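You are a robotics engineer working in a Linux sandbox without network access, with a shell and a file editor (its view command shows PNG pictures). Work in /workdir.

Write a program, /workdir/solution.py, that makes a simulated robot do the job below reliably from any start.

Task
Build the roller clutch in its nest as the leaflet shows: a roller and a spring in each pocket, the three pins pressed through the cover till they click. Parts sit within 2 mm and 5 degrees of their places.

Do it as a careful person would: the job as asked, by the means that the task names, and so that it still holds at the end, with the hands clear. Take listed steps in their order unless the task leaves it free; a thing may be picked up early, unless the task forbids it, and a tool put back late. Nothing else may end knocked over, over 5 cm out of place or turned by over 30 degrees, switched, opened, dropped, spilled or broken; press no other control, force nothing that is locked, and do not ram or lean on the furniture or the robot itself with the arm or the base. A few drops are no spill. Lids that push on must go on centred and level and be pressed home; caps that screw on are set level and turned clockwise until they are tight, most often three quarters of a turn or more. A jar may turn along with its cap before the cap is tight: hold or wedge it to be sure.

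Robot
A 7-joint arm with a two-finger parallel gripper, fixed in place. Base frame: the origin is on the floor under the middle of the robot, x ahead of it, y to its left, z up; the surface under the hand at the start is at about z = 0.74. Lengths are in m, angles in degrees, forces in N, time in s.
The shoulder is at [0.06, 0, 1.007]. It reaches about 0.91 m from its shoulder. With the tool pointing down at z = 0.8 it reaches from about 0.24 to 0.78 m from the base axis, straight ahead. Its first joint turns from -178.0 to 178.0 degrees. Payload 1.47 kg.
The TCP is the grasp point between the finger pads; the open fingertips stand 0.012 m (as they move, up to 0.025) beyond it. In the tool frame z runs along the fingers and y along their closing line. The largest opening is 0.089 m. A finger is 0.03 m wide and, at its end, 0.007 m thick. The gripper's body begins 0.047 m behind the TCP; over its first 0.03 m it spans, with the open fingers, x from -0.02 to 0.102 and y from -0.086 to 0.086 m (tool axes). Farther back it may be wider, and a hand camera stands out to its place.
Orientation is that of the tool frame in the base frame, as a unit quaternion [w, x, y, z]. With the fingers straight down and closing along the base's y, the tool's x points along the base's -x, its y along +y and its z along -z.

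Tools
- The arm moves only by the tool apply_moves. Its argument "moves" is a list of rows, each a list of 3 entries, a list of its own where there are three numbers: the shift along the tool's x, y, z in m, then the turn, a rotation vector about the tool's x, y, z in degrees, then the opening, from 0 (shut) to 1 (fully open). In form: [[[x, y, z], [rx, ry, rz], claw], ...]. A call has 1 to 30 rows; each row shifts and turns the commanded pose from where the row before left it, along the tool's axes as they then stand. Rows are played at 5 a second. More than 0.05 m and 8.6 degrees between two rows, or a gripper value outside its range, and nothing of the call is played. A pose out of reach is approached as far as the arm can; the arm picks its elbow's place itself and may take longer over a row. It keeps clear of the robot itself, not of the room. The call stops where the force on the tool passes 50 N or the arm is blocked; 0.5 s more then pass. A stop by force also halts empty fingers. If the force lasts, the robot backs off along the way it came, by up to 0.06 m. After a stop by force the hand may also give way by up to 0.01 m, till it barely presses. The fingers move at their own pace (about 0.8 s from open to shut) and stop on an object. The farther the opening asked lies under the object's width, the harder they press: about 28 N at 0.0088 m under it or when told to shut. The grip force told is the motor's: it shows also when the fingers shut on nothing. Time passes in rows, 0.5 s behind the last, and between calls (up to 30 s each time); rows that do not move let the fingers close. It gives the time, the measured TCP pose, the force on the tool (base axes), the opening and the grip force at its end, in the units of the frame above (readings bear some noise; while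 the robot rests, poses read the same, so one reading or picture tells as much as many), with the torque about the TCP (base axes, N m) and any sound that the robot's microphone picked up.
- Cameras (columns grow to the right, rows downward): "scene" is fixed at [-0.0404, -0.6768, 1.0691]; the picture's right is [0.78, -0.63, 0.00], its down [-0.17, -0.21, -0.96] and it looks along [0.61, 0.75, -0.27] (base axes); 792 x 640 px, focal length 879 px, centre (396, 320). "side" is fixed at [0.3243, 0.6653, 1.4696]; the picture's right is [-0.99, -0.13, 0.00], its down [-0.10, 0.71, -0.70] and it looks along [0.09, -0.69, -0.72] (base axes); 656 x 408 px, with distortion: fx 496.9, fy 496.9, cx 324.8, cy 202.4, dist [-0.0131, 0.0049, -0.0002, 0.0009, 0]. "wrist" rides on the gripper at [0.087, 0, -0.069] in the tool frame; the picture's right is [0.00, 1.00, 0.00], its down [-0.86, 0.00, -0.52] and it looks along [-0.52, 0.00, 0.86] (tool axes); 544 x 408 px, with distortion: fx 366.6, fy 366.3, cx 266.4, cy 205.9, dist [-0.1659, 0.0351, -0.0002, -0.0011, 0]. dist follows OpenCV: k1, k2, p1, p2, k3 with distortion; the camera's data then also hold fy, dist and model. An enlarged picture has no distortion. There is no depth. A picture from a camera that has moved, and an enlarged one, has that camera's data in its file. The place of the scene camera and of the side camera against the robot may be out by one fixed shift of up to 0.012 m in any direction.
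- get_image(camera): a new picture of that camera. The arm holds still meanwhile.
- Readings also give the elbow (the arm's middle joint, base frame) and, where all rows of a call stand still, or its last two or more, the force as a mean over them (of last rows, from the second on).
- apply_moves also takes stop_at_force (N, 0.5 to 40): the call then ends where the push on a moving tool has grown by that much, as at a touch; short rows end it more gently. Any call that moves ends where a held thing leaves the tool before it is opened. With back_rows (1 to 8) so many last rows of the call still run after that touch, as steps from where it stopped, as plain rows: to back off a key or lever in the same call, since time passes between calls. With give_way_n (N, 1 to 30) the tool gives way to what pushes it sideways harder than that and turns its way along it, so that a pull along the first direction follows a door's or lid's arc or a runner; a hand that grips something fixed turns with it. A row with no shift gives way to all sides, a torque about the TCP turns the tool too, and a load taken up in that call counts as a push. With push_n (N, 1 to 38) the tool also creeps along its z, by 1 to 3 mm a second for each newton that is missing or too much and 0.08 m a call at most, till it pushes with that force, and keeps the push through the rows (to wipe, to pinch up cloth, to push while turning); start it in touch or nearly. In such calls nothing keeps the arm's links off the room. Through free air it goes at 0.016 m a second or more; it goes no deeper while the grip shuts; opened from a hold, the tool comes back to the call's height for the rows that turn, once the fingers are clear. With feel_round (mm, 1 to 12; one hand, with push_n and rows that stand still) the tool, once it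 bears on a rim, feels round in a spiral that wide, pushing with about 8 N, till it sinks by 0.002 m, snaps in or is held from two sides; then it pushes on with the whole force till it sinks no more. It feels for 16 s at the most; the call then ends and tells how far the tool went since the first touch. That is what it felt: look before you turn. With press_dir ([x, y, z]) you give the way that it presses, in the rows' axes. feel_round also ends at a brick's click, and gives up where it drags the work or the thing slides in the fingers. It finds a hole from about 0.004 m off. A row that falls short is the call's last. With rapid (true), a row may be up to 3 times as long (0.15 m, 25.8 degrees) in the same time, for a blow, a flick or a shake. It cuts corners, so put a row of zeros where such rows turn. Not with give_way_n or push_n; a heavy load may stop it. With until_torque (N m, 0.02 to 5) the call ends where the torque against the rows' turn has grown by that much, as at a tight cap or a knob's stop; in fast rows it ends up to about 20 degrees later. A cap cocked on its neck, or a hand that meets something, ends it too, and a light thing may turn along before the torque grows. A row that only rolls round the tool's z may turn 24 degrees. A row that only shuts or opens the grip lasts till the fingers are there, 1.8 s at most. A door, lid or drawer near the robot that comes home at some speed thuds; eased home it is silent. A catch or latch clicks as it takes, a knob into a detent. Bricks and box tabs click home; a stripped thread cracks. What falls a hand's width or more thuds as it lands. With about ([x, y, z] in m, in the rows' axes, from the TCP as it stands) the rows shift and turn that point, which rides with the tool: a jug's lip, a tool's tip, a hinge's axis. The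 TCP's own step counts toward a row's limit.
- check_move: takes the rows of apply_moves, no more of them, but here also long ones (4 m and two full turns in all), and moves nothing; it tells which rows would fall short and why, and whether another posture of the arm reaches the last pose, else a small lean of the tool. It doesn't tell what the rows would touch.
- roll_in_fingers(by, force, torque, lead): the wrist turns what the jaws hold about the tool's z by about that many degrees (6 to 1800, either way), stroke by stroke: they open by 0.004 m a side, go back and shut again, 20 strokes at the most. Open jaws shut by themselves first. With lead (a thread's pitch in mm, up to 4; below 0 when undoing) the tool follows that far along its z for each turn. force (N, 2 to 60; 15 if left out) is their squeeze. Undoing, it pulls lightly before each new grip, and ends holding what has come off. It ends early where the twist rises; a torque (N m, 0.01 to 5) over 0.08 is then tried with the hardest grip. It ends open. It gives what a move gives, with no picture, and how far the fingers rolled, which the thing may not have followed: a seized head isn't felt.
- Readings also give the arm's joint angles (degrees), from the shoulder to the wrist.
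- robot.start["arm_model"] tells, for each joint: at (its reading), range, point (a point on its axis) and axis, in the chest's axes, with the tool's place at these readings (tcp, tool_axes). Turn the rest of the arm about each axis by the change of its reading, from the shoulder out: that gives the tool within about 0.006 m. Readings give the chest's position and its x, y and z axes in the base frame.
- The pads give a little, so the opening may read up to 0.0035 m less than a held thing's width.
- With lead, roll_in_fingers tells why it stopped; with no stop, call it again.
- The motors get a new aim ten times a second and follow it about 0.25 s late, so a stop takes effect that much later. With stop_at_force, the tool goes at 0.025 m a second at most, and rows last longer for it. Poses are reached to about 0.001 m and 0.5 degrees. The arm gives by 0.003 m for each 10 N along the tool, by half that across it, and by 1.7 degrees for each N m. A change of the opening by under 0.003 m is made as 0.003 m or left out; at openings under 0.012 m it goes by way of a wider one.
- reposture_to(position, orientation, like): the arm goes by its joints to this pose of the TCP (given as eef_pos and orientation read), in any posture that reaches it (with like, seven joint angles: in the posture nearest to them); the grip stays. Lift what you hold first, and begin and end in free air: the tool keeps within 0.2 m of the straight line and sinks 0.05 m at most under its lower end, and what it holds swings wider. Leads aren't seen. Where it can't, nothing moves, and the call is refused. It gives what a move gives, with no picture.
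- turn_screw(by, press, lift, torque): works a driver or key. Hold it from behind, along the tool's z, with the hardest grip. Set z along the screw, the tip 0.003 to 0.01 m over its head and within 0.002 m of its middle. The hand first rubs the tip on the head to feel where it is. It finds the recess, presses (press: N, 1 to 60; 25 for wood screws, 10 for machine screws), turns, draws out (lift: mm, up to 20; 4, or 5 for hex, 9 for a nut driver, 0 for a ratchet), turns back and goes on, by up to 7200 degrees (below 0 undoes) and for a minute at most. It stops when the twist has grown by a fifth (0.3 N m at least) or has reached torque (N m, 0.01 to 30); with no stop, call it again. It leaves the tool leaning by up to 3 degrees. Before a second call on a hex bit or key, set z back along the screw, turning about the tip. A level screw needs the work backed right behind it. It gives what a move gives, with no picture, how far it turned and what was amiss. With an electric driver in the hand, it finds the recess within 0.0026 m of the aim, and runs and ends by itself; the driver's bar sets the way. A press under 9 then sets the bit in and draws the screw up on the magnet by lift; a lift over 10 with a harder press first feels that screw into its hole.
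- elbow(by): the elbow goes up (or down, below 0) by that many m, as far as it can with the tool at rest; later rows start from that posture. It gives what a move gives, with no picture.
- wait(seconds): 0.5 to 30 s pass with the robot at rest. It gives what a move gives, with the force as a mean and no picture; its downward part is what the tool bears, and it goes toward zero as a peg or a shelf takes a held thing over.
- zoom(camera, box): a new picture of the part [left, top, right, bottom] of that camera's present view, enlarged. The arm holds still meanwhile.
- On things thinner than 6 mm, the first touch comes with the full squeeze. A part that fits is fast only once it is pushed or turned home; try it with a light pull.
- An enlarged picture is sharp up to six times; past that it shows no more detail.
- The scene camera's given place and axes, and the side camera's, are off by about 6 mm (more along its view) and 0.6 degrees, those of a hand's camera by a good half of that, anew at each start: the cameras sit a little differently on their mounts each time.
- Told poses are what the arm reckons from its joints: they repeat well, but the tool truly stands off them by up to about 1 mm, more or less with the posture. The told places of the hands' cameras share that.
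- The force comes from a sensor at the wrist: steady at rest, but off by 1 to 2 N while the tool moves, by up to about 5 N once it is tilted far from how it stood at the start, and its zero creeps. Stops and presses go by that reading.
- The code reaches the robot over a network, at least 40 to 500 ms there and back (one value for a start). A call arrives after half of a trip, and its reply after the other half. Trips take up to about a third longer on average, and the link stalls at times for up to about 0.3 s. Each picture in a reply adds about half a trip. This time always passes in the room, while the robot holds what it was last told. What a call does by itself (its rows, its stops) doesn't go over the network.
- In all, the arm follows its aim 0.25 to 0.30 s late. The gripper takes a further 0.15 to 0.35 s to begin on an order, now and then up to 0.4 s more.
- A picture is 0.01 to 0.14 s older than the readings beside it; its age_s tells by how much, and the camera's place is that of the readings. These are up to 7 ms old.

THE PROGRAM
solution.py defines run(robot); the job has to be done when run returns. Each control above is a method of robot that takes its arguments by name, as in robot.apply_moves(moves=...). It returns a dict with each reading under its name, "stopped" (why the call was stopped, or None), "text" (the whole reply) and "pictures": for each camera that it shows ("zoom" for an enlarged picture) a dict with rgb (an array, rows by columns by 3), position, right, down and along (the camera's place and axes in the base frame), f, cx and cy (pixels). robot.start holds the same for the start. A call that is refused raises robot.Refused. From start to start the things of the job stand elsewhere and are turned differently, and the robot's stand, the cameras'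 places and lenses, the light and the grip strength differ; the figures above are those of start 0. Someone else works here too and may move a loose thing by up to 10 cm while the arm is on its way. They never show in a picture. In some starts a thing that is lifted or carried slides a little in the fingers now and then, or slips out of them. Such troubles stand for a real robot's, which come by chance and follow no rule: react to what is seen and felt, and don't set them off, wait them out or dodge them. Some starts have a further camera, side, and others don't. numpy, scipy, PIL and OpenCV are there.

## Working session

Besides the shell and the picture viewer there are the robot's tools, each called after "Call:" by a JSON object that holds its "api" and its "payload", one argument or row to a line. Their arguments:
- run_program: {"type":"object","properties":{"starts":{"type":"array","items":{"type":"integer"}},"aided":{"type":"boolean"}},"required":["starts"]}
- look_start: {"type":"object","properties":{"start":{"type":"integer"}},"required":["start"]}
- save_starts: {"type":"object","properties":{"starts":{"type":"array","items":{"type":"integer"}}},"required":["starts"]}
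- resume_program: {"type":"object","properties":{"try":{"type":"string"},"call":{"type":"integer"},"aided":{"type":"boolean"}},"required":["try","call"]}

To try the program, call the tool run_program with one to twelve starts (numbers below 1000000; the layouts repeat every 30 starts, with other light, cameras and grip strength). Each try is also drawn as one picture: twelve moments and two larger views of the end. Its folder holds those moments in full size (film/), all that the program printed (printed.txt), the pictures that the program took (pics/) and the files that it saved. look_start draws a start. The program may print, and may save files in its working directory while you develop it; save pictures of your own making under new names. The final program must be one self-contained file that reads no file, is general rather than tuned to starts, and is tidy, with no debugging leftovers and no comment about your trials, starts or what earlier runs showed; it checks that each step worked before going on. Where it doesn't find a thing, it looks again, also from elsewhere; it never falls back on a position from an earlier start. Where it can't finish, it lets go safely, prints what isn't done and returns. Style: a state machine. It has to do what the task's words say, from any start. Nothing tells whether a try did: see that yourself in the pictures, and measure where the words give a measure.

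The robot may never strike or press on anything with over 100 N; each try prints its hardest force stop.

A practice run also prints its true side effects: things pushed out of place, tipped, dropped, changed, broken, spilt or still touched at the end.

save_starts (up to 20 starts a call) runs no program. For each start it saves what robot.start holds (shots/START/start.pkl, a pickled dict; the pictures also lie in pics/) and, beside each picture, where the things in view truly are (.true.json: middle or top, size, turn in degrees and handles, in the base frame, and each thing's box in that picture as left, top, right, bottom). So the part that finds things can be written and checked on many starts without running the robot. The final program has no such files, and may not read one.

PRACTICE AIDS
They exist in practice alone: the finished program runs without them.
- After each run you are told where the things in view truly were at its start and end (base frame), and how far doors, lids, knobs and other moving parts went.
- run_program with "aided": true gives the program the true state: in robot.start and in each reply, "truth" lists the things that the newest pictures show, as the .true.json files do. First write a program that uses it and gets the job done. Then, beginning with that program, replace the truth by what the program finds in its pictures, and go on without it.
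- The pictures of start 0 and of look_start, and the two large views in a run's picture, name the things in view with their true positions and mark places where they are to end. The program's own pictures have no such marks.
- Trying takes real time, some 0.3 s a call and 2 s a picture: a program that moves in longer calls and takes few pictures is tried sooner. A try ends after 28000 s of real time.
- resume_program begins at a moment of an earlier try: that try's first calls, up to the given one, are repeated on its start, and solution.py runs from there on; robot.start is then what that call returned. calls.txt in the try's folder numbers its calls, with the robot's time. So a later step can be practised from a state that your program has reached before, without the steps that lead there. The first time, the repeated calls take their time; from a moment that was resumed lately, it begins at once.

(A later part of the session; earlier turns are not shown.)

```bash
cd /workdir && cat src/g_plan.py dev/dbg.py
```

```text
# ---------------------------------------------------------------- choosing grasps

@dataclass
class Hold:
    """How a kind of part is held for fitting it."""
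    width: float      # between the pads
    band: tuple       # the heights on the part that the pads can bear on
    tips: tuple       # heights of the fingertips above the part's foot, the best first
    offset: float     # of the part from the middle of the pads, to keep them off the race or the hub
    entered: float    # its foot is in the seat once it is below this height
    pressing: tuple   # opening of the fingers and their greatest force for pressing it home


HOLDS = {
    "ring": Hold(48.0, (0, 8), (2.5,), 0, 43.0, (14, 12)),
    "race": Hold(42.0, (20, 33), (22.5,), 0, 28.0, (30, 15)),
    "cover": Hold(56.6, (6, 17), (8.0,), 0, 47.0, (42, 18)),
    "roller": Hold(12.0, (0, 19), (13.2, 14.7), 7.5, 34.5, (0, 10)),
    "spring": Hold(8.7, (0, 19), (13.2, 14.7), 7.5, 34.5, (0, 8)),
    "pin": Hold(12.0, (16, 25), (18.0,), 5, 42.3, (0, 36)),
}
STEEPEST, SHALLOWEST = 63.0, -27.0


@dataclass(eq=False)
class Grasp:
    """A tool pose for taking hold of a part.

    `purpose` is "fit" (into the clutch), "shift" (to a free spot), "erect" (stand it up on one),
    "pinch" (lift it out of the bore) or "drag" (into the open).
    """
    purpose: str
    p: np.ndarray
    yaw: float
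    pitch: float
    width: float
    cost: float
    opening: float = 0.0

    @property
    def tool(self):
        return tool_pose(self.p, self.yaw, self.pitch)


@lru_cache(maxsize=64)
def hand_points(width):
    """Points all over the hand, close together at the fingertips."""
    clouds = []
    for index, (low, high) in enumerate(hand_boxes(width)):
        spacing = (3, 3.5, 8) if index < 4 else (9, 12, 30)
        ticks = [np.linspace(a, b, int((b - a) / step) + 2) for a, b, step in zip(low, high, spacing)]
        clouds.append(np.array(list(product(*ticks))))
    return np.vstack(clouds)


def grasp_points(width):
    """Points on the hand and in the gap between its fingertips, where nothing but the part may be."""
    gap = product(np.linspace(-15, 15, 9), np.linspace(-width / 2, width / 2, int(width / 4) + 1), [fingertip(width)])
    return np.vstack([hand_points(width), list(gap)])


class Obstacles:
    """The map's heights with the loose parts on it, for telling how much room a pose leaves."""
    MARGINS = ((8, 0.0), (4, 0.4), (2, 1.0), (0, 2.5))

    def __init__(self, bench, parts):
        heights = bench.with_parts(parts)
        self.heights = {margin: cv2.dilate(heights, disc(margin)) for margin in (0, 2, 4, 8, 20)}

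    def depth(self, points, margin):
        """How deep each point is in the obstacles once they are widened by a margin."""
        return self.heights[margin][cell_of(points)] - points[..., 2]

    def crowding(self, points):
        """0 with room all round, up to 2.5 for a near miss, and 6 or more for an overlap."""
        for margin, cost in self.MARGINS:
            depth = self.depth(points, margin)
            if depth.max() < -0.7:
                return cost
        return 6 + np.minimum(depth[depth > -0.7] + 1, 10).sum() / 20


def fitting_grasps(part, side):
    """Upright grasps; `side` tells whether the part is to sit on the camera's side of the pads' middle."""
    hold = HOLDS[part.kind]
    yaws = part.pose.yaw + vec(0, 180) if part.kind == "spring" else np.arange(0, 360, 10.0)
    for yaw, (rank, tips) in product(yaws, enumerate(hold.tips)):
        p = part.pose.p - side * hold.offset * toward(yaw)
        p[2] = part.level + tips + fingertip(hold.width)
        yield Grasp("fit", p, yaw, 0.0, hold.width, 0.5 * rank)


def pad_grasps(purpose, point, yaw, pitch, width, cost, floor):
    """Grasps with `point` at various places on the pads that keep the fingertips above `floor`."""
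    axes, slope = tool_pose(point, yaw, pitch).axes, np.radians(pitch)
    for across, back in product((0, -4, -7, -10, -11.5, -13, 4, 7, 10, 11.5, 13), (2, 3.5, 5, 7)):
        if point[2] - back * np.cos(slope) - 15 * abs(np.sin(slope)) - across * np.sin(slope) > floor:
            bite = min(back, 15 - abs(across), 5)
            p = point - axes @ (across, 0, fingertip(width) - back)
            yield Grasp(purpose, p, yaw, pitch, width, cost + 0.25 * (5 - bite) + 0.01 * abs(across))


def span_across(part, yaw):
    """The width of a part between the pads of a tool with that yaw, and where its middle lies along their closing line."""
    closing = toward(yaw + 90)
    if part.kind not in SMALL and abs(part.pose.axes[:, 2] @ closing) < 0.7:
        return HOLDS[part.kind].width, part.middle @ closing
    return float(np.ptp(part.corners @ closing)), ((part.corners @ closing).min() + (part.corners @ closing).max()) / 2


def centred(held, shape):
    """That pose in the tool frame, moved to midway between the pads."""
    return held.shifted((0, -held(shape.middle)[1], 0))


def squared(part, yaw, width):
    """The pose into which pads with that yaw have turned a small part, told by their width."""
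    def misfit(angle):
        return abs(span_across(part.spun(angle), yaw)[0] - 0.3 - width) + abs(angle) / 60

    return part.spun(min(range(-75, 76, 5), key=misfit)).pose


def shifting_grasps(part):
    """Grasps, leaning if need be, for taking a part elsewhere; pads that meet a small part askew turn it square."""
    hold, level, axis = HOLDS[part.kind], part.level, part.pose.axes[:, 2]
    lying = abs(part.pose.tilt - 90) < 15
    if part.upright:
        point, floor = part.middle + (part.shape.height / 2 - 3.5) * UP, level + 1.2 + hold.band[0] * (part.kind != "pin")
        square, period = part.pose.yaw, 90 if part.kind == "spring" else 15
    elif part.kind in SMALL or abs(part.pose.tilt - 90) < 30:
        point, floor = part.pose((0, 0, np.mean(hold.band))), level + 1.2
        square, period = heading(axis), 90 if lying else 180
    else:
        return
    turns = range(0, 360, 15 if part.kind in SMALL and (part.upright or lying) else period)
    for skew, pitch in product(turns, (0, 10, 20, 30, 37, 43, 50, -10, -20)):
        yaw = square + skew
        if pitch == 0 or abs(wrap(yaw - bearing(point))) < 100:
            width, centre = span_across(part, yaw)
            backward = part.kind != "roller" and toward(yaw) @ axis > 0.5
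            cost = 3.2 + 0.02 * abs(pitch) + backward + (skew % period > 0) * (1 + abs(wrap(skew, 90)) / 60)
            middle = point + (centre - point @ toward(yaw + 90)) * toward(yaw + 90)
            touched = part.corners[np.argsort(part.corners @ toward(yaw + 90))[[0, -1]]] * (1, 1, 0) + middle[2] * UP
            for grasp in pad_grasps("shift", middle, yaw, pitch, width, cost, floor):
                across, _, along = grasp.tool.inverse()(touched).T
                if skew % period == 0 or np.abs(across).max() < 13.5 and along.max() < fingertip(width) - 1:
                    yield grasp


def erecting_grasps(part):
    """Grasps at the upper end of a part that lies or leans, from which a swing of the wrist stands it up."""
    poses, clear = [part.pose], 0 if part.kind in SMALL else HOLDS[part.kind].band[0] + 0.5
    if part.kind in ("roller", "ring"):
        poses.append(part.pose @ Pose((0, 0, part.shape.height), turn(y=180)))
    for pose in poses:
        point = pose((0, 0, part.shape.height - {"pin": 4.5, "ring": 2.0}.get(part.kind, 3.0)))
        for yaw, swing in ((heading(pose.axes[:, 2]) + 180, -pose.tilt), (heading(pose.axes[:, 2]), pose.tilt)):
            width = span_across(part, yaw)[0]
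            for pitch in (*np.arange(SHALLOWEST, STEEPEST + 1, 9.0), -swing):
                if not (SHALLOWEST - 4 <= pitch + swing <= STEEPEST and SHALLOWEST - 10 <= pitch <= STEEPEST):
                    continue
                cost = 0.5 + 0.01 * max(abs(pitch), abs(pitch + swing))
                for grasp in pad_grasps("erect", point, yaw, pitch, width, cost, part.level + 0.9):
                    tips = grasp.tool([(x, 0, fingertip(width)) for x in (-15, 15)])
                    if pose.inverse()(tips)[:, 2].min() > clear:
                        yield grasp


def toppling_grasps(part):
    """Grasps at the top of a pin or race that stands on its head, from which a swing of the wrist lays it down."""
    point, width = part.pose((0, 0, 3)), {"pin": 6.0, "race": 48.0}[part.kind]
    for yaw, (pitch, then) in product(np.arange(0, 360, 20.0), ((SHALLOWEST, STEEPEST), (STEEPEST, SHALLOWEST))):
        for grasp in pad_grasps("erect", point, yaw, pitch, width, 1.0, part.level + 0.9):
            tool = tool_pose(grasp.p, yaw, then)
            lowest = (tool @ grasp.tool.inverse())(part.corners)[:, 2].min()
            if tool([(x, 0, fingertip(width)) for x in (-15, 15)])[:, 2].min() > lowest + 1.5:
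                yield grasp


def pinching_grasps(part):
    """Grasps across the highest piece of the wall of a ring that leans."""
    if part.kind == "ring" and not part.upright:
        frame = Pose(part.middle, turn(z=heading(part.pose.axes[:, 2])))
        ahead, aside, up = frame.inverse()(part.corners).T
        for bite, side in product((10, 8, 6, 4), (-90, 90)):
            between = ahead[(up > up.max() - bite - 2) & (np.abs(aside) < 17.6)]
            width = float(np.ptp(between))
            p = frame((between.min() + width / 2, 0, up.max() - bite + fingertip(width)))
            yield Grasp("pinch", p, frame.yaw + side, 0.0, width, 5 - 0.3 * bite)


def dragging_grasps(part):
    """Touches of the shut fingertips' lowest edge on top of a small part."""
    heights = np.linspace(*HOLDS[part.kind].band, 5)[1:4] if part.kind in SMALL else ()
    for height, twist, pitch in product(heights, range(-90, 91, 15), (10, 20, 30, 45)):
        spot = part.pose(height * UP)
        tool = tool_pose((*spot[:2], part.corners[:, 2].max()), bearing(spot) + twist, pitch)
        yield Grasp("drag", tool((15, 0, -fingertip(0))), tool.yaw, pitch, 0, 10 + apart(spot, part.middle) / 10)


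def way_out(part, tool, obstacles):
    """The shift that takes a part, and the fingertips on it, best away from what crowds them."""
    room = np.minimum(ndimage.distance_transform_edt(obstacles.heights[0] < part.level + 3) * CELL, 40)

    def merit(way):
        hindrance = obstacles.crowding(tool(hand_points(0)) + way) + min(strain(tool.shifted(way)), 9)
        return room[cell_of(np.linspace(part.middle, part.middle + way, 6))].sum() - 20 * hindrance

    return max((35 * toward(angle) for angle in bearing(part.middle) + 180 + np.arange(0, 360, 15)), key=merit)


def settling_grasps(part, side):
    """The grasps that get a part on toward its seat: fitting it if it stands, else standing it up."""
    if part.kind in ("pin", "race") and part.pose.tilt > 135:
        return toppling_grasps(part)
    return fitting_grasps(part, side) if part.upright else erecting_grasps(part)


def cheapest(grasps, obstacles, limit):
    """The cheapest of these grasps that is within reach, the room that it leaves counted in; None if all pass the limit."""
    best, strains = None, {}
    for grasp in sorted(grasps, key=lambda grasp: grasp.cost):
        if grasp.cost >= limit:
            break
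        attitude = grasp.yaw, grasp.pitch
        if attitude not in strains:
            strains[attitude] = max(strain(grasp.tool), strain(grasp.tool.shifted(60 * UP)))
        for spare, extra in ((10, 0), (5, 0.5)) if grasp.cost + strains[attitude] < limit else ():
            opening = max(round(grasp.width) + spare, 14) if grasp.width else 0
            lift = grasp.tool.axes[:, 2] * (fingertip(grasp.width) - fingertip(opening))
            cost = grasp.cost + strains[attitude] + extra + obstacles.crowding(grasp.tool(grasp_points(opening)) + lift)
            if cost < limit:
                best, limit, grasp.opening = grasp, cost, opening
    return best


def best_grasp(part, side, obstacles, shunned, liked_yaw):
    """The best way to take hold of a part; grasps like those in `shunned` have failed before."""
    grasps = [*shifting_grasps(part), *settling_grasps(part, side), *pinching_grasps(part), *dragging_grasps(part)]
    for grasp in grasps:
        grasp.cost += abs(wrap(grasp.yaw - bearing(grasp.p))) / 300 + min(abs(wrap(grasp.yaw - liked_yaw)), 40) / 200
        grasp.cost += 4 * sum(apart(grasp.p, old.p) < 40 and abs(wrap(grasp.yaw - old.yaw)) < 25
                              and grasp.purpose == old.purpose for old in shunned)
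    return cheapest(grasps, obstacles, 26)


def ready_for_grasp(part, side, obstacles):
    """Whether a part put down there, give or take a little, needs no further shift."""
    return all(cheapest(settling_grasps(part.spun(slack), side), obstacles, 2.6) for slack in (-8, 8))


def free_spot(part, held, pitch, side, bench, obstacles, vacated):
    """The tool pose, at that pitch, for setting a held part down where the next grasp has room; None if there is none."""
    room = ndimage.distance_transform_edt(obstacles.heights[0] == 0) * CELL - part.shape.radius
    radius = from_point(SHOULDER)
    usable = (room > 30) & (radius > 340) & (radius < 640) & (np.abs(GRID[..., 1] - bench.housing.p[1]) < 420)
    for place in vacated:
        usable &= from_point(place) > 40
    cost = np.where(usable & (GRID[..., 0] > 310), from_point(part.middle) - 4 * np.minimum(room, 60), np.inf)[::12, ::12]
    spots = GRID[::12, ::12].reshape(-1, 3)[np.argsort(cost, axis=None)[:np.isfinite(cost).sum()]]
    second_best = None
    for spot, twist in product(spots, sorted(range(-120, 121, 20), key=abs)):
        axes = tool_pose(spot, bearing(spot) + twist, pitch).axes @ held.axes
        placed = Part(part.kind, resting(part.kind, axes, spot, 0))
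        tool = placed.pose @ held.inverse()
        if not (within_reach(tool) and within_reach(tool.shifted(90 * UP))):
            continue
        hand = tool(hand_points(round(HOLDS[part.kind].width) + 16))
        if obstacles.crowding(hand + (3 - min(hand[:, 2].min(), 0)) * UP) > 0:
            continue
        second_best = second_best or tool
        if not placed.upright and placed.pose.tilt < 70 or ready_for_grasp(placed, side, obstacles):
            return tool
    return second_best




# ================= development logging
import time as _t, os as _os, sys as _sys, random as _random
_CFG=dict(drop=0,displace=0,drops=0,stop=99,mishaps=5)
#CFG
np.set_printoptions(precision=2,suppress=True,linewidth=200)
_LOG=open('log.txt','w'); _N=[0]; _J=[None]; _T={}; _RNG=_random.Random(); _L={}
_NAMES={'clutch roller':'roller','accordion spring':'spring','bronze thrust ring':'ring','inner race':'race','clutch cover':'cover','locking pin':'pin'}
def _p(*a): print(*a,file=_LOG,flush=True)
def _draw(v,shape,pose,name):
    im=v.rgb[...,::-1].copy()
    for u in v.trace(shape,pose)[1]: cv2.circle(im,tuple(np.int32(u*16)),13,(0,0,255),-1,cv2.LINE_AA,4)
    cv2.imwrite(f'o{_N[0]:04d}_{name}.jpg',im)
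def _things(o):
    t=o.get('truth') or []
    if isinstance(t,dict): t=t.get('things',[])
    return [(_NAMES[x['name']],np.array(x['centre'])*1e3-[0,0,740],x['yaw'],x['tilt']) for x in t if x['name'] in _NAMES]
class _R:
    def __init__(s,r): s.r=r; s.start=r.start; s.Refused=r.Refused; s.drops=0
    def __getattr__(s,k):
        def f(**kw):
            j=_J[0]; o=None
            if k=='apply_moves' and j.arm.gripped and s.drops<_CFG['drops'] and _L.pop('fresh',0):
                rows=kw['moves']; rate=_CFG['drop'].get(j.part.kind,0) if isinstance(_CFG['drop'],dict) else _CFG['drop']
                n=len(rows); rate*=_L.setdefault('n'+j.part.kind,0)<_CFG.get('each',9)
                at=_RNG.randrange(int(n*_CFG.get('late',0.3)),n-1) if _RNG.random()<rate else None
                _L['n'+j.part.kind]+=at is not None
                if at is not None:
                    s.drops+=1; w=(j.arm.width+3.5)/89
                    cut=rows[:at]+[[r[0],r[1],w] for r in (rows[at:at+3]+[[[0,0,0],[0,0,0],0]]*3)[:4]]
                    o=dict(s.r.apply_moves(**{**kw,'moves':cut[:30]})); o['stopped']='INJECTED the held thing left the tool'
            if o is None: o=getattr(s.r,k)(**kw)
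            _N[0]+=1
            if k=='zoom': _T['now']=_things(o); _T.setdefault('all',[]).extend(_T['now'])
            else:
                a=j.arm; p=1000*vec(*o['eef_pos'])-a.origin
                opt={x:y for x,y in kw.items() if x not in('moves','position','orientation','like')}
                extra=[x for x in o if x not in ('stops so far','stopped','text','clock','eef_pos','orientation','ft_force','ft_torque','grip_width','gripper_force','joint angles','elbow','chest position','chest axes','pictures','truth','mean force',"joints allow a turn about the tool's z of") and not x.startswith('stopped in')]
                _p(f"   #{_N[0]} t{o['clock']} {k} n{len(kw.get('moves',[]))} {opt or ''} p{np.round(p,1)} e{np.round(p-a.aim.p,1)} w{o['grip_width']*1e3:.1f} F{o['ft_force']} J{np.int32(o['joint angles']).tolist()}",(o['stopped'] or '')[:90])
                if extra and k!='elbow': _p('  NOTE',_N[0],{x:o[x] for x in extra})
            return o
        return f
def _wrap(cls,name,after):
    g=getattr(cls,name)
    def f(*a,**k):
        r=g(*a,**k); after(r,*a,**k); return r
    f.__name__=name; setattr(cls,name,f)
def _locals(cls,name,after):
    """calls after(locals, result) when the method returns"""
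    g=getattr(cls,name); code=g.__code__
    def f(*a,**k):
        box={}
        def prof(fr,ev,arg):
            if ev=='return' and fr.f_code is code: box.update(fr.f_locals)
        old=_sys.getprofile(); _sys.setprofile(prof)
        try: return g(*a,**k)
        finally:
            _sys.setprofile(old)
            try: after(box)
            except Exception as e: _p('  (log)',name,repr(e))
    f.__name__=name; setattr(cls,name,f)
def _state(name):
    g=getattr(Job,name)
    def f(s):
        _L['state']=name; _L['fresh']=name=='carry'
        if name=='approach' and _CFG.get('skip') and s.seat.kind in('roller','spring'):
            for x in s.seats[2:14]: x.filled=x.felt=True
            return s.choose
        _p(f"{name} #{_N[0]} {s.seat.kind}{s.seats.index(s.seat)}")
        if name=='survey': _T['all']=[]
        if name=='approach' and s.seats.index(s.seat)>=_CFG['stop']: return s.finish
        try: return g(s)
        except Exception as e: _p('!!',name,repr(e)); raise
    f.__name__=name; setattr(Job,name,f)
def _d(p): return f'{p.kind} {np.round(p.middle,1)} y{p.pose.yaw:.0f} t{p.pose.tilt:.0f}{"m" if np.linalg.det(p.pose.axes)<0 else ""} s{p.score:.2f}'
def _near(kind,p):
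    c=[t for t in _T.get('now',[]) if t[0]==kind and np.linalg.norm(t[1]-p)<14]
    return min(c,key=lambda t:np.linalg.norm(t[1]-p)) if c else None
def _surveyed(r,s):
    for p in s.parts:
        if 'prefer' in _CFG and apart(p.middle,_CFG['prefer'])<15: p.score=0.99
    _p('  parts',' | '.join(_d(p) for p in s.parts if p.score>0.25))
    seen=[]
    for t in _T['all']:
        if any(np.linalg.norm(t[1]-q)<3 for q in seen): continue
        seen.append(t[1])
        if not any(p.kind==t[0] and np.linalg.norm(p.middle-t[1])<7 for p in s.parts+s.built()):
            _p(f'  MISSED {t[0]} {t[1]} r{apart(t[1],s.housing.p):.0f} y{t[2]} t{t[3]}')
_wrap(Job,'search_housing',_surveyed)
_wrap(Job,'survey',lambda r,s:_surveyed(r,s) if s.surveys==1 else 0)
_wrap(Job,'approach',lambda r,s:_p(f'  grasp {s.grasp.purpose} {s.grasp.p} tw{wrap(s.grasp.yaw-bearing(s.grasp.p)):.0f} pitch{s.grasp.pitch} c{s.grasp.cost:.2f} o{s.grasp.opening}') if r in (s.pick,s.drag) else 0)
def _sh(b):
    _p(f"  housing {b['self'].housing.p[:2]} yaw{b['self'].housing.yaw:.2f} z{b['pose'].p[2]:.1f} s{b['score']:.2f}")
_locals(Job,'locate_housing',_sh)
def _hd(b):
    s=b['self']; e=b['held']; h=b['tool'].inverse()@b['pose']; m=b['shape'].middle
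    t=_near(s.part.kind,(s.arm.pose@e)(m)); tr=f" true{np.round(s.arm.pose.inverse()(t[1]+[0,0,740]-s.arm.origin)-e(m),1)} t{t[3]}" if t else ''
    _p(f"  held exp{e.p} dfoot{h.p-e.p} dmid{h(m)-e(m)} rot{Rotation.from_matrix(h.axes@e.axes.T).as_rotvec(degrees=True)} s{b['score']:.2f}{tr}"); _draw(b['view'],b['shape'],b['pose'],'held')
_locals(Job,'sight_held',_hd)
_locals(Job,'insert',lambda b:_p(f"  reached {b['reached']:.1f} offset {np.round(turn(z=-b['self'].housing.yaw-b['seat'].outward)@b['offset'],1)[:2]} slant {b['slant']}"))
def _li(b):
    s,seat,e=b['self'],b['seat'],b['error']; t=_near(seat.kind,b['pose'](SHAPES[seat.kind].middle))
    tr=f" true{np.round(b['place'].inverse()(t[1])-SHAPES[seat.kind].middle,1)} y{wrap(t[2]-b['place'].yaw,180 if seat.kind=='spring' else 120):.0f} t{t[3]}" if t else ''
    _p(f"  seat {seat.kind}{s.seats.index(seat)} {int(seat.filled)} d{np.round(e((0,0,19))-19*UP if seat.kind=='roller' else e.p,1)} y{e.yaw if seat.kind!='roller' else e.tilt:.1f} s{b['score']:.2f}{tr}")
_locals(Job,'look_into',_li)
_locals(Job,'press',lambda b:_p(f"  proud {b['proud']:.1f} clicks {b['arm'].clicks}"))
_wrap(Job,'gauge',lambda r,s:_p(f'  origin {s.arm.origin}'))
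_ta=Job.tool_at
def _tool_at(s,foot):
    p=_ta(s,foot)
    if s.seat.kind=='roller' and _CFG['displace']:
        t=_L.setdefault(id(s.seat),_RNG.uniform(1.5,9.3) if _RNG.random()<_CFG['displace'] else 0)
        p=p.shifted(t*toward(s.housing.yaw+s.seat.outward+90))
    return p
Job.tool_at=_tool_at
_id=identify
def identify(views,kinds,spot,level,reach,hue=None,closely=False):
    r=_id(views,kinds,spot,level,reach,hue,closely)
    if closely:
        t=_near(kinds[0],r.middle if r else spot)
        _p('  inspect' if reach==6 else '  wider',_d(r) if r else None,'foot',r.level.round(1) if r else '','moved',np.round(r.middle-spot,1) if r else '',f'true{t[1]} y{t[2]} t{t[3]}' if t else '')
        if r:
            for i,v in enumerate(views): _draw(v,r.shape,r.pose,f'part{i}')
    return r
_foh=find_on_housing
def find_on_housing(*a):
    r=_foh(*a); _p('  stray',_d(r)); return r
_cal=reconcile
def reconcile(v,p):
    r=_cal(v,p); _p('  calib',len(v),r[0].p,Rotation.from_matrix(r[0].axes).as_rotvec(degrees=True),r[1].p,r[1].yaw); return r
_carry=Job.carry
def _toss(s):
    k='toss'+s.seat.kind
    if _L.setdefault(k,0)<_CFG.get('toss',{}).get(s.seat.kind,0):
        _L[k]+=1; lo,hi=_CFG.get('span',(8,36)); off=_RNG.uniform(lo,hi)*toward(_RNG.uniform(0,360))+_RNG.uniform(0,8)*UP
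        s.travel(s.tool_at(s.seat.rim+14).shifted(off)); _p('  TOSS',off)
        s.arm.grip(s.arm.width+5); raise Mishap('tossed')
    return _carry(s)
Job.carry=_toss
for _n in ('find_housing','calibrate','survey','search_housing','approach','drag','pick','fish_out','set_down','carry','insert','press','nudge','check','recover','finish'): _state(_n)
def run(robot):
    import resource,traceback
    _RNG.seed(int(np.asarray(robot.start['pictures'].get('wrist',{'rgb':0})['rgb'],int).sum())+_CFG.get('seed',0))
    j=Job(_R(robot)); _J[0]=j; j.MOST_MISHAPS=_CFG['mishaps']
    for x in j.seats[:_CFG.get('filled',0)]: x.filled=x.felt=True
    try: j.run()
    except Exception: _p('CRASH',traceback.format_exc()); raise
    _p('cpu',round(_t.process_time()),'MB',resource.getrusage(0).ru_maxrss//1024,'done',sum(s.done for s in j.seats),'clock',j.arm.reply['clock'])
```

```bash
cd /workdir && cat src/c_vision.py dev/lib.py dev/t10.py; ls runs | tail -12; ls runs/036*309*/ 
```

```text
# ---------------------------------------------------------------- pictures and model fitting

def camera_mount():
    along = vec(-0.517, 0, 0.856) / np.hypot(0.517, 0.856)
    return Pose((87.0, 0, -69.3), np.c_[(0, 1, 0), np.cross(along, (0, 1, 0)), along])


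MOUNT = camera_mount()
CELL, CORNER, CELLS = 2.0, vec(120, -900), (450, 900)      # the map of the bench
GRID = np.dstack([*(np.indices(CELLS) * CELL + CORNER[:, None, None]), np.zeros(CELLS)])


class View:
    """An enlarged wrist picture with its camera's place and its edges."""

    def __init__(self, picture, mount_error, origin=ROUGH_BENCH):
        axes = Rotation.from_matrix(np.c_[picture["right"], picture["down"], picture["along"]]).as_matrix()
        self.told = Pose(1000 * vec(*picture["position"]) - origin, axes)
        self.camera = self.told @ mount_error
        self.f, self.centre = picture["f"], vec(picture["cx"], picture["cy"]) - 0.5
        self.rgb = np.asarray(picture["rgb"])
        self.size = vec(*self.rgb.shape[1::-1])
        self.hidden = np.zeros(self.rgb.shape[:2], np.uint8)
        red, green, blue = cv2.split(np.log(cv2.GaussianBlur(self.rgb.astype(np.float32), (0, 0), 2) + 3))
        self.hue, self.light = np.float16(np.dstack([green - (red + blue) / 2, blue - red])), np.float16(green)
        image = 4000 * cv2.GaussianBlur(np.log(self.rgb.astype(np.float32) + 40), (0, 0), 0.9)
        gx, gy = (cv2.Sobel(image, -1, a, 1 - a, scale=1 / 8) for a in (1, 0))
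        strongest = (gx ** 2 + gy ** 2).argmax(2)[..., None]
        gx, gy = (np.take_along_axis(g, strongest, 2)[..., 0] for g in (gx, gy))
        slope = np.hypot(gx, gy)
        self.faint = max(3.5 * float(np.median(slope)), 24)
        self.even = (slope < max(120, 2.5 * self.faint)) & (self.rgb.max(2) < 254)
        scaled = [np.clip(g * 100 / self.faint, -20000, 20000).astype(np.int16) for g in (gx, gy)]
        self.edge = cv2.Canny(*scaled, 100, 200, L2gradient=True) > 0
        self.image, self.normal, self.fields = np.int16(image), np.float16(np.arctan2(gy, gx)), {}

    @property
    def tool(self):
        return self.told @ MOUNT.inverse()

    def project(self, points):
        q = (points - self.camera.p) @ self.camera.axes
        return q[..., :2] / np.maximum(q[..., 2:], 1) * self.f + self.centre

    def onto_level(self, pixels, z):
        rays = np.c_[(pixels - self.centre) / self.f, np.ones(len(pixels))] @ self.camera.axes.T
        return self.camera.p + rays * (z - self.camera.p[2]) / np.minimum(rays[:, 2:], -0.05)

    def on_map(self, image, z):
        """An image of this picture's size, laid on that level of the map."""
        lens = np.array([(self.f, 0, self.centre[0]), (0, self.f, self.centre[1]), (0, 0, 1)])
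        plane = np.c_[(0, CELL, 0), (CELL, 0, 0), GRID[0, 0] + z * UP - self.camera.p]
        flags = cv2.INTER_NEAREST | cv2.WARP_INVERSE_MAP
        return cv2.warpPerspective(image, lens @ self.camera.axes.T @ plane, CELLS[::-1], flags=flags)

    def laid_flat(self, mask, z, margin=3):
        """The cells of the map where a mask of this picture falls on that level."""
        inside = np.zeros_like(self.hidden)
        inside[margin:-margin, margin:-margin] = (mask & (self.hidden == 0))[margin:-margin, margin:-margin]
        return self.on_map(inside, z) > 0

    def scale(self, point):
        """Pixels for each mm at that point."""
        return self.f / max((point - self.camera.p) @ self.camera.axes[:, 2], 1)

    def shows(self, pixels, margin=3):
        inside = ((pixels > margin) & (pixels < self.size - 1 - margin)).all(-1)
        return inside & (self.lookup(self.hidden, pixels) == 0)

    def lookup(self, image, pixels):
        at = np.clip(np.rint(pixels), 0, self.size - 1).astype(int)
        return image[at[..., 1], at[..., 0]]

    def copy(self):
        twin = copy(self)
        twin.hidden = self.hidden.copy()
        return twin

    def hide(self, points):
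        """Leaves out what lies behind the convex body with these corners."""
        ahead = points[(points - self.camera.p) @ self.camera.axes[:, 2] > 10]
        if len(ahead):
            cv2.fillConvexPoly(self.hidden, cv2.convexHull(np.int32(self.project(ahead))), 1)
            self.edge, self.fields = self.edge & (self.hidden == 0), {}

    def field(self, blur):
        """Edge directions (as doubled angles, in hundredths), spread over `blur` pixels."""
        blur = round(max(blur, 1))
        if blur not in self.fields:
            angle = 2 * np.float32(self.normal)
            spread = cv2.GaussianBlur(np.dstack([np.cos(angle), np.sin(angle)]) * self.edge[..., None], (0, 0), blur) * 2.5 * blur
            self.fields[blur] = np.int8(100 * spread / np.maximum(np.linalg.norm(spread, axis=2, keepdims=True), 1))
        return self.fields[blur]

    def trace(self, shape, pose):
        """Where the model's edges fall in the picture: points in space, pixels and normals."""
        edges = shape.outline(pose.inverse()(self.camera.p))
        points = pose(edges[:, :3])
        pixels = self.project(points)
        along = self.project(points + 0.01 * edges[:, 3:] @ pose.axes.T) - pixels
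        normals = along[:, ::-1] * (1, -1) / np.linalg.norm(along, axis=1, keepdims=True)
        keep = self.shows(pixels)
        return points[keep], pixels[keep], normals[keep]

    def nearest_edges(self, pixels, normals, reach):
        """How far along each normal the picture's edge lies (pixels), and how clear it is (0 to 1)."""
        stride = max(0.5, reach / 12)
        steps = np.arange(-np.ceil(reach / stride) - 2, np.ceil(reach / stride) + 2.5) * stride
        across = pixels[:, None] + normals[:, None] * steps[:, None]
        profile = 0.0
        for side in (-1.5, 0, 1.5):
            at = (across + side * (normals[:, ::-1] * (1, -1))[:, None]).astype(np.float32)
            profile = profile + cv2.remap(self.image, at, None, cv2.INTER_LINEAR, borderMode=cv2.BORDER_REPLICATE)
        slope = np.abs(profile[:, 2:] - profile[:, :-2]).max(2) / (6 * stride * self.faint)
        before, here, after, steps = slope[:, :-2], slope[:, 1:-1], slope[:, 2:], steps[2:-2]
        merit = ((here > before) & (here >= after)) * np.minimum(here, 4) * np.exp(-(steps / reach) ** 2)
        best = np.arange(len(pixels)), merit.argmax(1)
        bend = np.minimum(before[best] - 2 * here[best] + after[best], -1e-6)
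        offset = steps[best[1]] + stride * np.clip((before[best] - after[best]) / (2 * bend), -0.5, 0.5)
        skew = np.cos(self.lookup(self.normal, pixels + normals * offset[:, None]) - np.arctan2(*normals.T[::-1]))
        return offset, (merit[best] > 0) * np.clip(here[best] - 0.6, 0, 1) * (np.abs(skew) > 0.85)


def slide(views, shape, pose, reach, stride=1.0):
    """Tries all level shifts within `reach`; gives the best pose and how well its edges agree."""
    steps = np.arange(-reach, reach + 0.01, stride)
    shifts = np.array([(x, y, 0) for x in steps for y in steps])
    total, count = np.zeros(len(shifts)), 20
    for view in views:
        points, pixels, normals = view.trace(shape, pose)
        middle = pose(shape.middle)
        moved = pixels + (view.project(middle + shifts) - view.project(middle))[:, None]
        doubled = np.c_[normals[:, 0] ** 2 - normals[:, 1] ** 2, 2 * normals[:, 0] * normals[:, 1]]
        total += np.einsum("snk,nk->s", view.lookup(view.field(0.8 * stride * view.scale(middle)), moved), doubled)
        count += len(points)
    return pose.shifted(shifts[total.argmax()]), total.max() / count / 100


LEVEL = vec(5, 5, 0, 0, 0, 20)
STANDING = vec(5, 5, 2, 0, 0, 20)
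FREE = vec(5, 5, 3, 15, 15, 20)


def fit(views, shape, pose, play=LEVEL, reach=1.6, frame=np.eye(3)):
    """Draws a model onto the edges of the pictures; gives its pose and the share of its edges found.

    `play` tells how far it may shift along and turn about the axes of `frame`.
    """
    moved, score = np.zeros(6), 0.0
    for span in (reach, reach, 0.6 * reach, 0.6, 0.4, 0.3, 0.3):
        middle = pose(shape.middle)
        rows, gaps, weights, found = [], [], [], []
        for view in views:
            points, pixels, normals = view.trace(shape, pose)
            if len(points) == 0:
                continue
            scale = view.scale(middle)
            window = max(span * scale, 1.5)
            offset, clear = view.nearest_edges(pixels, normals, window)
            pull = np.stack([((view.project(points + 0.01 * axis) - pixels) * normals).sum(1) * 100 for axis in frame.T], 1)
            rows.append(np.c_[pull, np.radians(np.cross((points - middle) @ frame, pull))] * play / scale)
            gaps.append(offset / scale)
            weights.append(clear / (1 + (2.5 * offset / window) ** 2))
            found.append(clear * np.exp(-(offset / max(0.25 * scale, 1.0)) ** 2))
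        if not rows:
            return pose, 0.0
        rows, gaps, weights, found = map(np.concatenate, (rows, gaps, weights, found))
        step = np.linalg.solve(rows.T * weights @ rows + 0.5 * np.eye(6), rows.T * weights @ gaps - 0.5 * moved)
        moved += step
        spin = turn(*frame @ (step * play)[3:])
        pose = Pose(middle + spin @ (pose.p - middle) + frame @ (step * play)[:3], spin @ pose.axes)
        score = found.sum() / (len(found) + 10)
    return pose, score


def match(view, shape, pose, reach, play):
    """The pose within `reach` of that one which fits the picture best, and its score."""
    return fit([view], shape, slide([view], shape, pose, reach, 0.5)[0], play, 0.8)


import json,glob,cv2,numpy as np,pickle
def load(f):
    w=json.load(open(f[:-4]+'.json')); w['rgb']=cv2.imread(f)[...,::-1].copy(); return w
NAMES={'clutch roller':'roller','accordion spring':'spring','bronze thrust ring':'ring','inner race':'race','clutch cover':'cover','locking pin':'pin'}
def truth(s):
    T={}
    for f in glob.glob(f'/workdir/shots/{s%30}/pics/*.true.json'):
        for t in json.load(open(f))['things']:
            if t['name'] in NAMES: T[tuple(t['centre'])]=(NAMES[t['name']],np.array(t['centre'])*1e3-[0,0,740],t['yaw'],t['tilt'])
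    return list(T.values())
def draw(v,shape,pose,im=None,col=(0,0,255)):
    im=v.rgb[...,::-1].copy() if im is None else im
    for u in v.trace(shape,pose)[1]: cv2.circle(im,tuple(np.int32(u*16)),14,col,-1,cv2.LINE_AA,4)
    return im
np.set_printoptions(precision=2,suppress=True,linewidth=150)
def pics(run):
    """call number -> picture file"""
    d=glob.glob(f'/workdir/runs/{run}')[0]
    calls=[int(l.split()[0]) for l in open(d+'/calls.txt') if l.split()[-1]=='zoom']
    files=sorted(glob.glob(d+'/pics/*_zoom.png'),key=lambda f:int(f.split('/')[-1].split('_')[0]))
    return dict(zip(calls,files))
def run_setup(run,core):
    import re
    T=open(glob.glob(f'/workdir/runs/{run}')[0]+'/log.txt').read()
    g=re.search(r'calib \d+ \[(.*?)\] \[(.*?)\] \[(.*?)\] (\S+)',T); f=lambda s:np.array([float(x) for x in s.split()])
    err=core.Pose(f(g[1]),core.turn(*f(g[2]))); org=f(re.search(r'origin \[(.*?)\]',T)[1])
    H=core.Pose(f(g[3])*(1,1,0),core.turn(z=float(g[4]))); P=pics(run)
    def view(n):
        v=core.View(load(P[min(k for k in P if k>=n)]),err,org)
        for box in core.hand_boxes(26)[:6]: v.hide(v.tool(list(core.product(*zip(*box)))))
        return v
    return T,H,view
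import sys; sys.path.insert(0,'/workdir/dev')
from lib import *
import core,time
from core import *
P=pics('034_start1008')
vs=[core.View(load(P[k]),Pose()) for k in sorted(P) if 4<k<22][:7]
print([k for k in sorted(P) if k<25])
err,H=sight_mount(vs,Pose((568,70,0),turn(z=90))); print(err.p,H.p,H.yaw); H.p[2]=0
views=[core.View(load(P[k]),err) for k in (145,147,149)]
class B: housing=H; hue=np.median(np.float32([core.View(load(P[k]),err).hue[::8, ::8] for k in (85,86,88,89,91,92)]).reshape(-1, 2), axis=0)
t=time.time(); p=find_on_housing(views,'ring',B,[]); print(time.time()-t,p.middle,p.pose.tilt,p.level,p.score)
cv2.imwrite('pics/a.png',np.hstack([draw(v,p.shape,p.pose) for v in views]))
034_start1010
034_start1011
034_start1012
035_start1008
036_start301
036_start305
036_start309
036_start314
036_start319
036_start323
036_start326
036_start328
calls.txt
film
film.png
log.txt
o0074_part0.jpg
o0074_part1.jpg
o0155_part0.jpg
o0155_part1.jpg
o0169_part0.jpg
o0169_part1.jpg
o0237_part0.jpg
o0237_part1.jpg
o0242_held.jpg
o0252_part0.jpg
o0252_part1.jpg
o0387_part0.jpg
o0387_part1.jpg
o0582_part0.jpg
o0582_part1.jpg
pics
printed.txt
solution.py
```

```bash
cd /workdir && for s in 301 305 309 314 319 323 326 328; do echo "== $s"; grep -E "^search_housing|stray|TOSS|MISSED (ring|race)|inspect|wider|grasp |^!!|fish_out" runs/036_start$s/log.txt | cut -c1-170 | head -24; done
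```

```text
== 301
  inspect ring [683.7 293.8   4.2] y60 t0 s0.73 foot 0.2 moved [-0.2  1.1 -1. ] true[684. 294.   4.] y-168.0 t0
  grasp fit [683.73 293.8   26.02] tw95 pitch0.0 c0.32 o58
  TOSS [-10.43  21.78   3.2 ]
!! carry Mishap('tossed')
search_housing #146 ring0
  stray ring [559.4 140.8  47.9] y180 t0 s0.56
  inspect ring [559.4 140.8  48.3] y-0 t0 s0.68 foot 44.3 moved [0.1 0.1 0.5] true[559. 141.  48.] y86.0 t0
  grasp fit [559.42 140.85  70.02] tw4 pitch0.0 c0.01 o58
  TOSS [ 1.41 -8.34  0.68]
!! carry Mishap('tossed')
search_housing #214 ring0
  stray ring [568.  109.9  34.5] y100 t50 s0.27
search_housing #281 ring0
  stray ring [568.  109.9  34.8] y100 t51 s0.25
  MISSED ring [568. 112.  34.] r7 y71.0 t61
search_housing #337 ring0
  stray ring [568.  108.9  33.3] y99 t50 s0.24
  MISSED ring [568. 112.  34.] r7 y71.0 t61
search_housing #404 ring0
  stray ring [567.9 109.   33.9] y99 t50 s0.25
  MISSED ring [568. 112.  34.] r7 y71.0 t61
search_housing #459 ring0
  stray ring [568.  108.9  33.9] y99 t51 s0.25
  MISSED ring [568. 112.  34.] r7 y71.0 t61
== 305
  inspect ring [713.  174.2   3.6] y-60 t0 s0.67 foot -0.4 moved [ 0.  -0.4 -0.3] true[712. 175.   4.] y33.0 t0
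  grasp fit [712.98 174.24  26.02] tw55 pitch0.0 c0.18 o58
  TOSS [-5.66 -2.54  4.79]
!! carry Mishap('tossed')
search_housing #142 ring0
  inspect race [ 514.9 -264.    16.7] y-60 t0 s0.71 foot -0.3 moved [-0.1 -0.2  0.1] true[ 515. -263.   17.] y-133.0 t0
  grasp fit [ 514.87 -263.96   46.77] tw0 pitch0.0 c0.00 o52
  TOSS [ 5.1  20.13  4.16]
!! carry Mishap('tossed')
search_housing #211 race1
  stray race [568.5 168.8  53.6] y0 t0 s0.13
  MISSED race [568. 169.  45.] r1 y3.0 t90
  inspect race [560.  556.5  26.4] y90 t85 s0.36 foot 1.1 moved [7.7 3.4 5. ] 
!! approach Mishap('the race cannot be grasped where it is')
search_housing #288 race1
  stray race [568.4 169.1  53.9] y-0 t0 s0.14
  MISSED race [568. 169.  45.] r1 y3.0 t90
search_housing #343 race1
  stray race [568.5 169.   53.6] y-0 t0 s0.13
  MISSED race [568. 169.  45.] r1 y3.0 t90
search_housing #410 race1
  stray race [568.5 169.   53.5] y-0 t0 s0.14
  MISSED race [568. 169.  45.] r1 y3.0 t90
search_housing #462 race1
== 309
  inspect ring [ 506.1 -138.9    4. ] y0 t0 s0.76 foot -0.0 moved [-0.   0.4  0.3] true[ 506. -139.    4.] y-153.0 t0
  grasp fit [ 506.15 -138.86   26.02] tw-3 pitch0.0 c0.01 o58
  TOSS [16.58  5.1   3.82]
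!! carry Mishap('tossed')
search_housing #145 ring0
  stray ring [630.5 123.6  37.2] y-142 t68 s0.40
  inspect ring [630.  123.6  36.1] y-142 t67 s0.53 foot 12.5 moved [-0.5  0.  -1.1] true[630. 124.  37.] y-96.0 t66
  grasp pinch [635.98 127.73  74.39] tw-68 pitch0.0 c2.23 o22
fish_out #158 ring0
  inspect ring [454.6  11.7   4.3] y-60 t0 s0.68 foot 0.3 moved [-4.   3.8  0.3] true[454.  12.   4.] y61.0 t180
  grasp fit [454.63  11.69  26.02] tw28 pitch0.0 c0.09 o58
  TOSS [-22.1    5.2    0.42]
!! carry Mishap('tossed')
search_housing #227 ring0
  stray ring [598.4 124.   47.8] y-30 t24 s0.59
  inspect ring [598.5 123.6  47.8] y-60 t25 s0.81 foot 34.2 moved [ 0.1 -0.3 -0. ] true[598. 124.  48.] y48.0 t156
  grasp erect [607.55 117.7   69.63] tw-45 pitch0.0 c1.38 o58
  inspect ring [455.7  36.2   4.1] y0 t0 s0.76 foot 0.1 moved [-0.7  0.9  0. ] true[455.  37.   4.] y45.0 t180
  grasp fit [455.66  36.19  26.02] tw5 pitch0.0 c0.02 o58
  TOSS [13.72 -4.51  1.74]
!! carry Mishap('tossed')
search_housing #322 ring0
  stray ring [618.2 107.6  38.1] y-16 t90 s0.26
  MISSED ring [627. 116.  35.] r9 y57.0 t115
== 314
  inspect ring [419.2  78.    4.9] y-0 t0 s0.83 foot 0.9 moved [-0.6 -0.1 -0.5] true[421.  79.   4.] y-13.0 t0
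  grasp fit [419.21  77.95  26.02] tw-2 pitch0.0 c0.01 o58
  TOSS [-15.29 -13.54   0.23]
!! carry Mishap('tossed')
search_housing #142 ring0
  stray ring [555.1 168.8  36.8] y40 t70 s0.23
  MISSED ring [559. 165.  35.] r9 y-37.0 t68
search_housing #198 ring0
  stray ring [555.1 168.9  36.8] y40 t70 s0.22
  MISSED ring [559. 165.  35.] r9 y-37.0 t68
  inspect None foot  moved  
  wider None foot  moved  
search_housing #269 ring0
  stray ring [555.3 168.7  37.5] y40 t70 s0.23
  MISSED ring [559. 165.  35.] r9 y-37.0 t68
search_housing #324 ring0
  stray ring [555.1 168.9  37.2] y40 t70 s0.21
  MISSED ring [559. 165.  35.] r9 y-37.0 t68
search_housing #392 ring0
  stray ring [555.6 167.2  37.5] y40 t68 s0.23
  MISSED ring [559. 165.  35.] r9 y-37.0 t68
search_housing #444 ring0
  stray ring [566.8 169.   14.6] y0 t0 s0.22
  MISSED ring [559. 165.  35.] r9 y-37.0 t68
== 319
  inspect ring [ 533.9 -177.2    3.7] y-0 t0 s0.76 foot -0.3 moved [-1.3  0.  -1.6] true[ 534. -177.    4.] y120.0 t0
  grasp fit [ 533.9  -177.24   26.02] tw1 pitch0.0 c0.00 o58
  TOSS [ 17.85 -17.91   7.51]
!! carry Mishap('tossed')
search_housing #149 ring0
  stray ring [686.2   2.3  47.5] y-0 t0 s0.62
  inspect ring [686.1   2.4  48.1] y-120 t0 s0.69 foot 44.1 moved [-0.1  0.   0.6] true[686.   2.  48.] y147.0 t0
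  grasp fit [686.08   2.37  70.02] tw-0 pitch0.0 c0.00 o58
  TOSS [-16.7  -26.45   4.94]
!! carry Mishap('tossed')
search_housing #218 ring0
  stray ring [650.7  -6.4  47.3] y-60 t0 s0.67
  inspect ring [650.9  -6.5  47.6] y-120 t0 s0.73 foot 43.6 moved [ 0.2 -0.1  0.3] true[651.  -6.  48.] y147.0 t0
  grasp fit [650.88  -6.51  70.02] tw1 pitch0.0 c0.00 o58
  TOSS [-14.74  -5.6    3.85]
!! carry Mishap('tossed')
search_housing #298 ring0
  stray ring [655.9  13.8  38.2] y-153 t91 s0.28
  MISSED ring [664.  17.  36.] r5 y114.0 t90
  inspect ring [663.   14.3  43.4] y122 t91 s0.51 foot 19.5 moved [7.1 0.5 5.2] true[664.  17.  36.] y114.0 t90
  inspect None foot  moved  true[664.  17.  36.] y114.0 t90
  wider ring [664.2  13.4  46.5] y4 t90 s0.57 foot 22.5 moved [ 1.2 -0.9  3.1] true[664.  17.  36.] y114.0 t90
  grasp pinch [664.11  13.37  85.85] tw-68 pitch0.0 c2.23 o18
!! pick Mishap('the fingers closed to 0.0 mm, not on the ring')
== 323
  inspect ring [431.  -33.1   4. ] y-120 t0 s0.78 foot -0.0 moved [-0.5 -1.  -0.6] true[431. -33.   4.] y81.0 t0
  grasp fit [431.04 -33.11  26.02] tw5 pitch0.0 c0.02 o58
  TOSS [2.89 5.79 7.66]
!! carry Mishap('tossed')
search_housing #144 ring0
  stray ring [568.  122.6  29.7] y-81 t37 s0.44
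  inspect ring [568.2 122.8  29.8] y-88 t39 s0.81 foot 11.4 moved [0.3 0.2 0.1] true[568. 123.  29.] y105.0 t40
  inspect ring [568.1 122.9  29.5] y-72 t39 s0.60 foot 11.3 moved [-0.1  0.1 -0.8] true[568. 123.  29.] y105.0 t40
  grasp pinch [567.73 138.1   69.49] tw-14 pitch0.0 c3.85 o22
!! pick Mishap('the fingers closed to 0.0 mm, not on the ring')
search_housing #215 ring0
  stray ring [568.1 123.9  28.1] y-81 t32 s0.43
search_housing #282 ring0
  stray ring [568.2 123.9  28.2] y-81 t32 s0.42
  inspect ring [568.4 122.8  30. ] y-77 t39 s0.75 foot 12.0 moved [ 0.2 -1.   1.7] true[568. 123.  30.] y106.0 t39
  inspect ring [568.1 123.   29.5] y-98 t39 s0.76 foot 11.5 moved [-0.3  0.2 -0.5] true[568. 123.  30.] y106.0 t39
  grasp pinch [567.82 137.84  68.97] tw-14 pitch0.0 c7.85 o17
!! pick Mishap('the fingers closed to 0.0 mm, not on the ring')
search_housing #353 ring0
  stray ring [567.8 123.7  28.1] y-99 t33 s0.42
search_housing #420 ring0
  stray ring [568.2 123.9  28.4] y-81 t33 s0.44
  inspect ring [594.9 473.5  27.8] y88 t67 s0.42 foot 4.1 moved [-8.4  6.   2.9] 
  wider ring [581.2 478.8  25.8] y109 t61 s0.27 foot 3.0 moved [-22.1  11.2   1. ] 
== 326
  inspect ring [ 474.4 -168.7    4. ] y0 t0 s0.82 foot -0.0 moved [ 0.2  0.3 -1. ] true[ 475. -169.    4.] y-115.0 t0
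  grasp fit [ 474.39 -168.67   26.02] tw2 pitch0.0 c0.01 o58
  TOSS [ 9.02 -9.53  7.92]
!! carry Mishap('tossed')
search_housing #145 ring0
  stray ring [620.1 119.   29. ] y160 t35 s0.39
  inspect ring [620.5 118.5  29.7] y147 t39 s0.73 foot 11.5 moved [ 0.3 -0.4  0.6] true[621. 119.  30.] y-85.0 t39
  inspect ring [620.5 118.8  29.6] y139 t39 s0.62 foot 11.3 moved [ 0.   0.3 -0.6] true[621. 119.  30.] y-85.0 t39
  grasp pinch [634.28 112.58  69.6 ] tw54 pitch0.0 c3.98 o22
!! pick Mishap('the fingers closed to 0.0 mm, not on the ring')
search_housing #217 ring0
  stray ring [620.2 118.9  29.9] y160 t37 s0.46
  inspect None foot  moved  
  wider None foot  moved  
search_housing #289 ring0
  stray ring [620.2 118.9  30.2] y160 t37 s0.48
  inspect ring [620.3 118.6  29.8] y156 t38 s0.57 foot 11.8 moved [ 0.2 -0.3 -0.4] true[621. 118.  30.] y-85.0 t38
  grasp pinch [634.51 112.29  68.92] tw-125 pitch0.0 c4.22 o17
!! pick Mishap('the fingers closed to 0.0 mm, not on the ring')
search_housing #356 ring0
  stray ring [620.3 118.4  30.2] y160 t37 s0.54
  inspect None foot  moved  
  wider None foot  moved  
search_housing #428 ring0
== 328
  inspect ring [ 738.7 -102.2    4.4] y60 t0 s0.68 foot 0.4 moved [-0.1 -0.4 -0.4] true[ 738. -102.    4.] y149.0 t0
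  grasp fit [ 738.75 -102.22   26.02] tw-1 pitch0.0 c0.00 o58
  TOSS [-8.5  -3.77  0.61]
!! carry Mishap('tossed')
search_housing #145 ring0
  stray ring [613.9 116.3  34.1] y39 t54 s0.41
  inspect ring [612.9 115.9  33.9] y21 t57 s0.72 foot 11.7 moved [-1.  -0.4 -0.3] true[612. 116.  34.] y149.0 t57
  grasp pinch [604.97 110.87  71.39] tw-69 pitch0.0 c2.24 o24
fish_out #158 ring0
  inspect ring [456.9  91.8   4.2] y120 t0 s0.78 foot 0.2 moved [-6.7 10.8  0.2] true[456.  92.   4.] y-131.0 t0
  inspect ring [456.9  91.7   3.9] y120 t0 s0.82 foot -0.1 moved [-0.  -0.1 -0.1] true[456.  92.   4.] y-131.0 t0
  grasp fit [456.92  91.75  26.02] tw-3 pitch0.0 c0.01 o58
  TOSS [11.6  -7.84  0.23]
!! carry Mishap('tossed')
search_housing #232 ring0
  stray ring [623.  117.8  36.7] y-29 t90 s0.46
  inspect ring [624.2 121.2  43.4] y150 t88 s0.60 foot 19.3 moved [1.2 3.5 6.7] true[622. 118.  36.] y-119.0 t90
  grasp pinch [624.76 120.9   82.91] tw48 pitch0.0 c2.16 o18
!! pick Mishap('the fingers closed to 0.0 mm, not on the ring')
search_housing #311 ring0
  stray ring [622.9 117.   36.4] y-29 t90 s0.56
  inspect ring [623.8 120.4  43.4] y151 t88 s0.66 foot 19.3 moved [1.  3.4 7. ] true[622. 117.  36.] y-119.0 t90
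  grasp pinch [624.35 120.12  82.88] tw49 pitch0.0 c6.17 o18
!! pick Mishap('the fingers closed to 0.0 mm, not on the ring')
```

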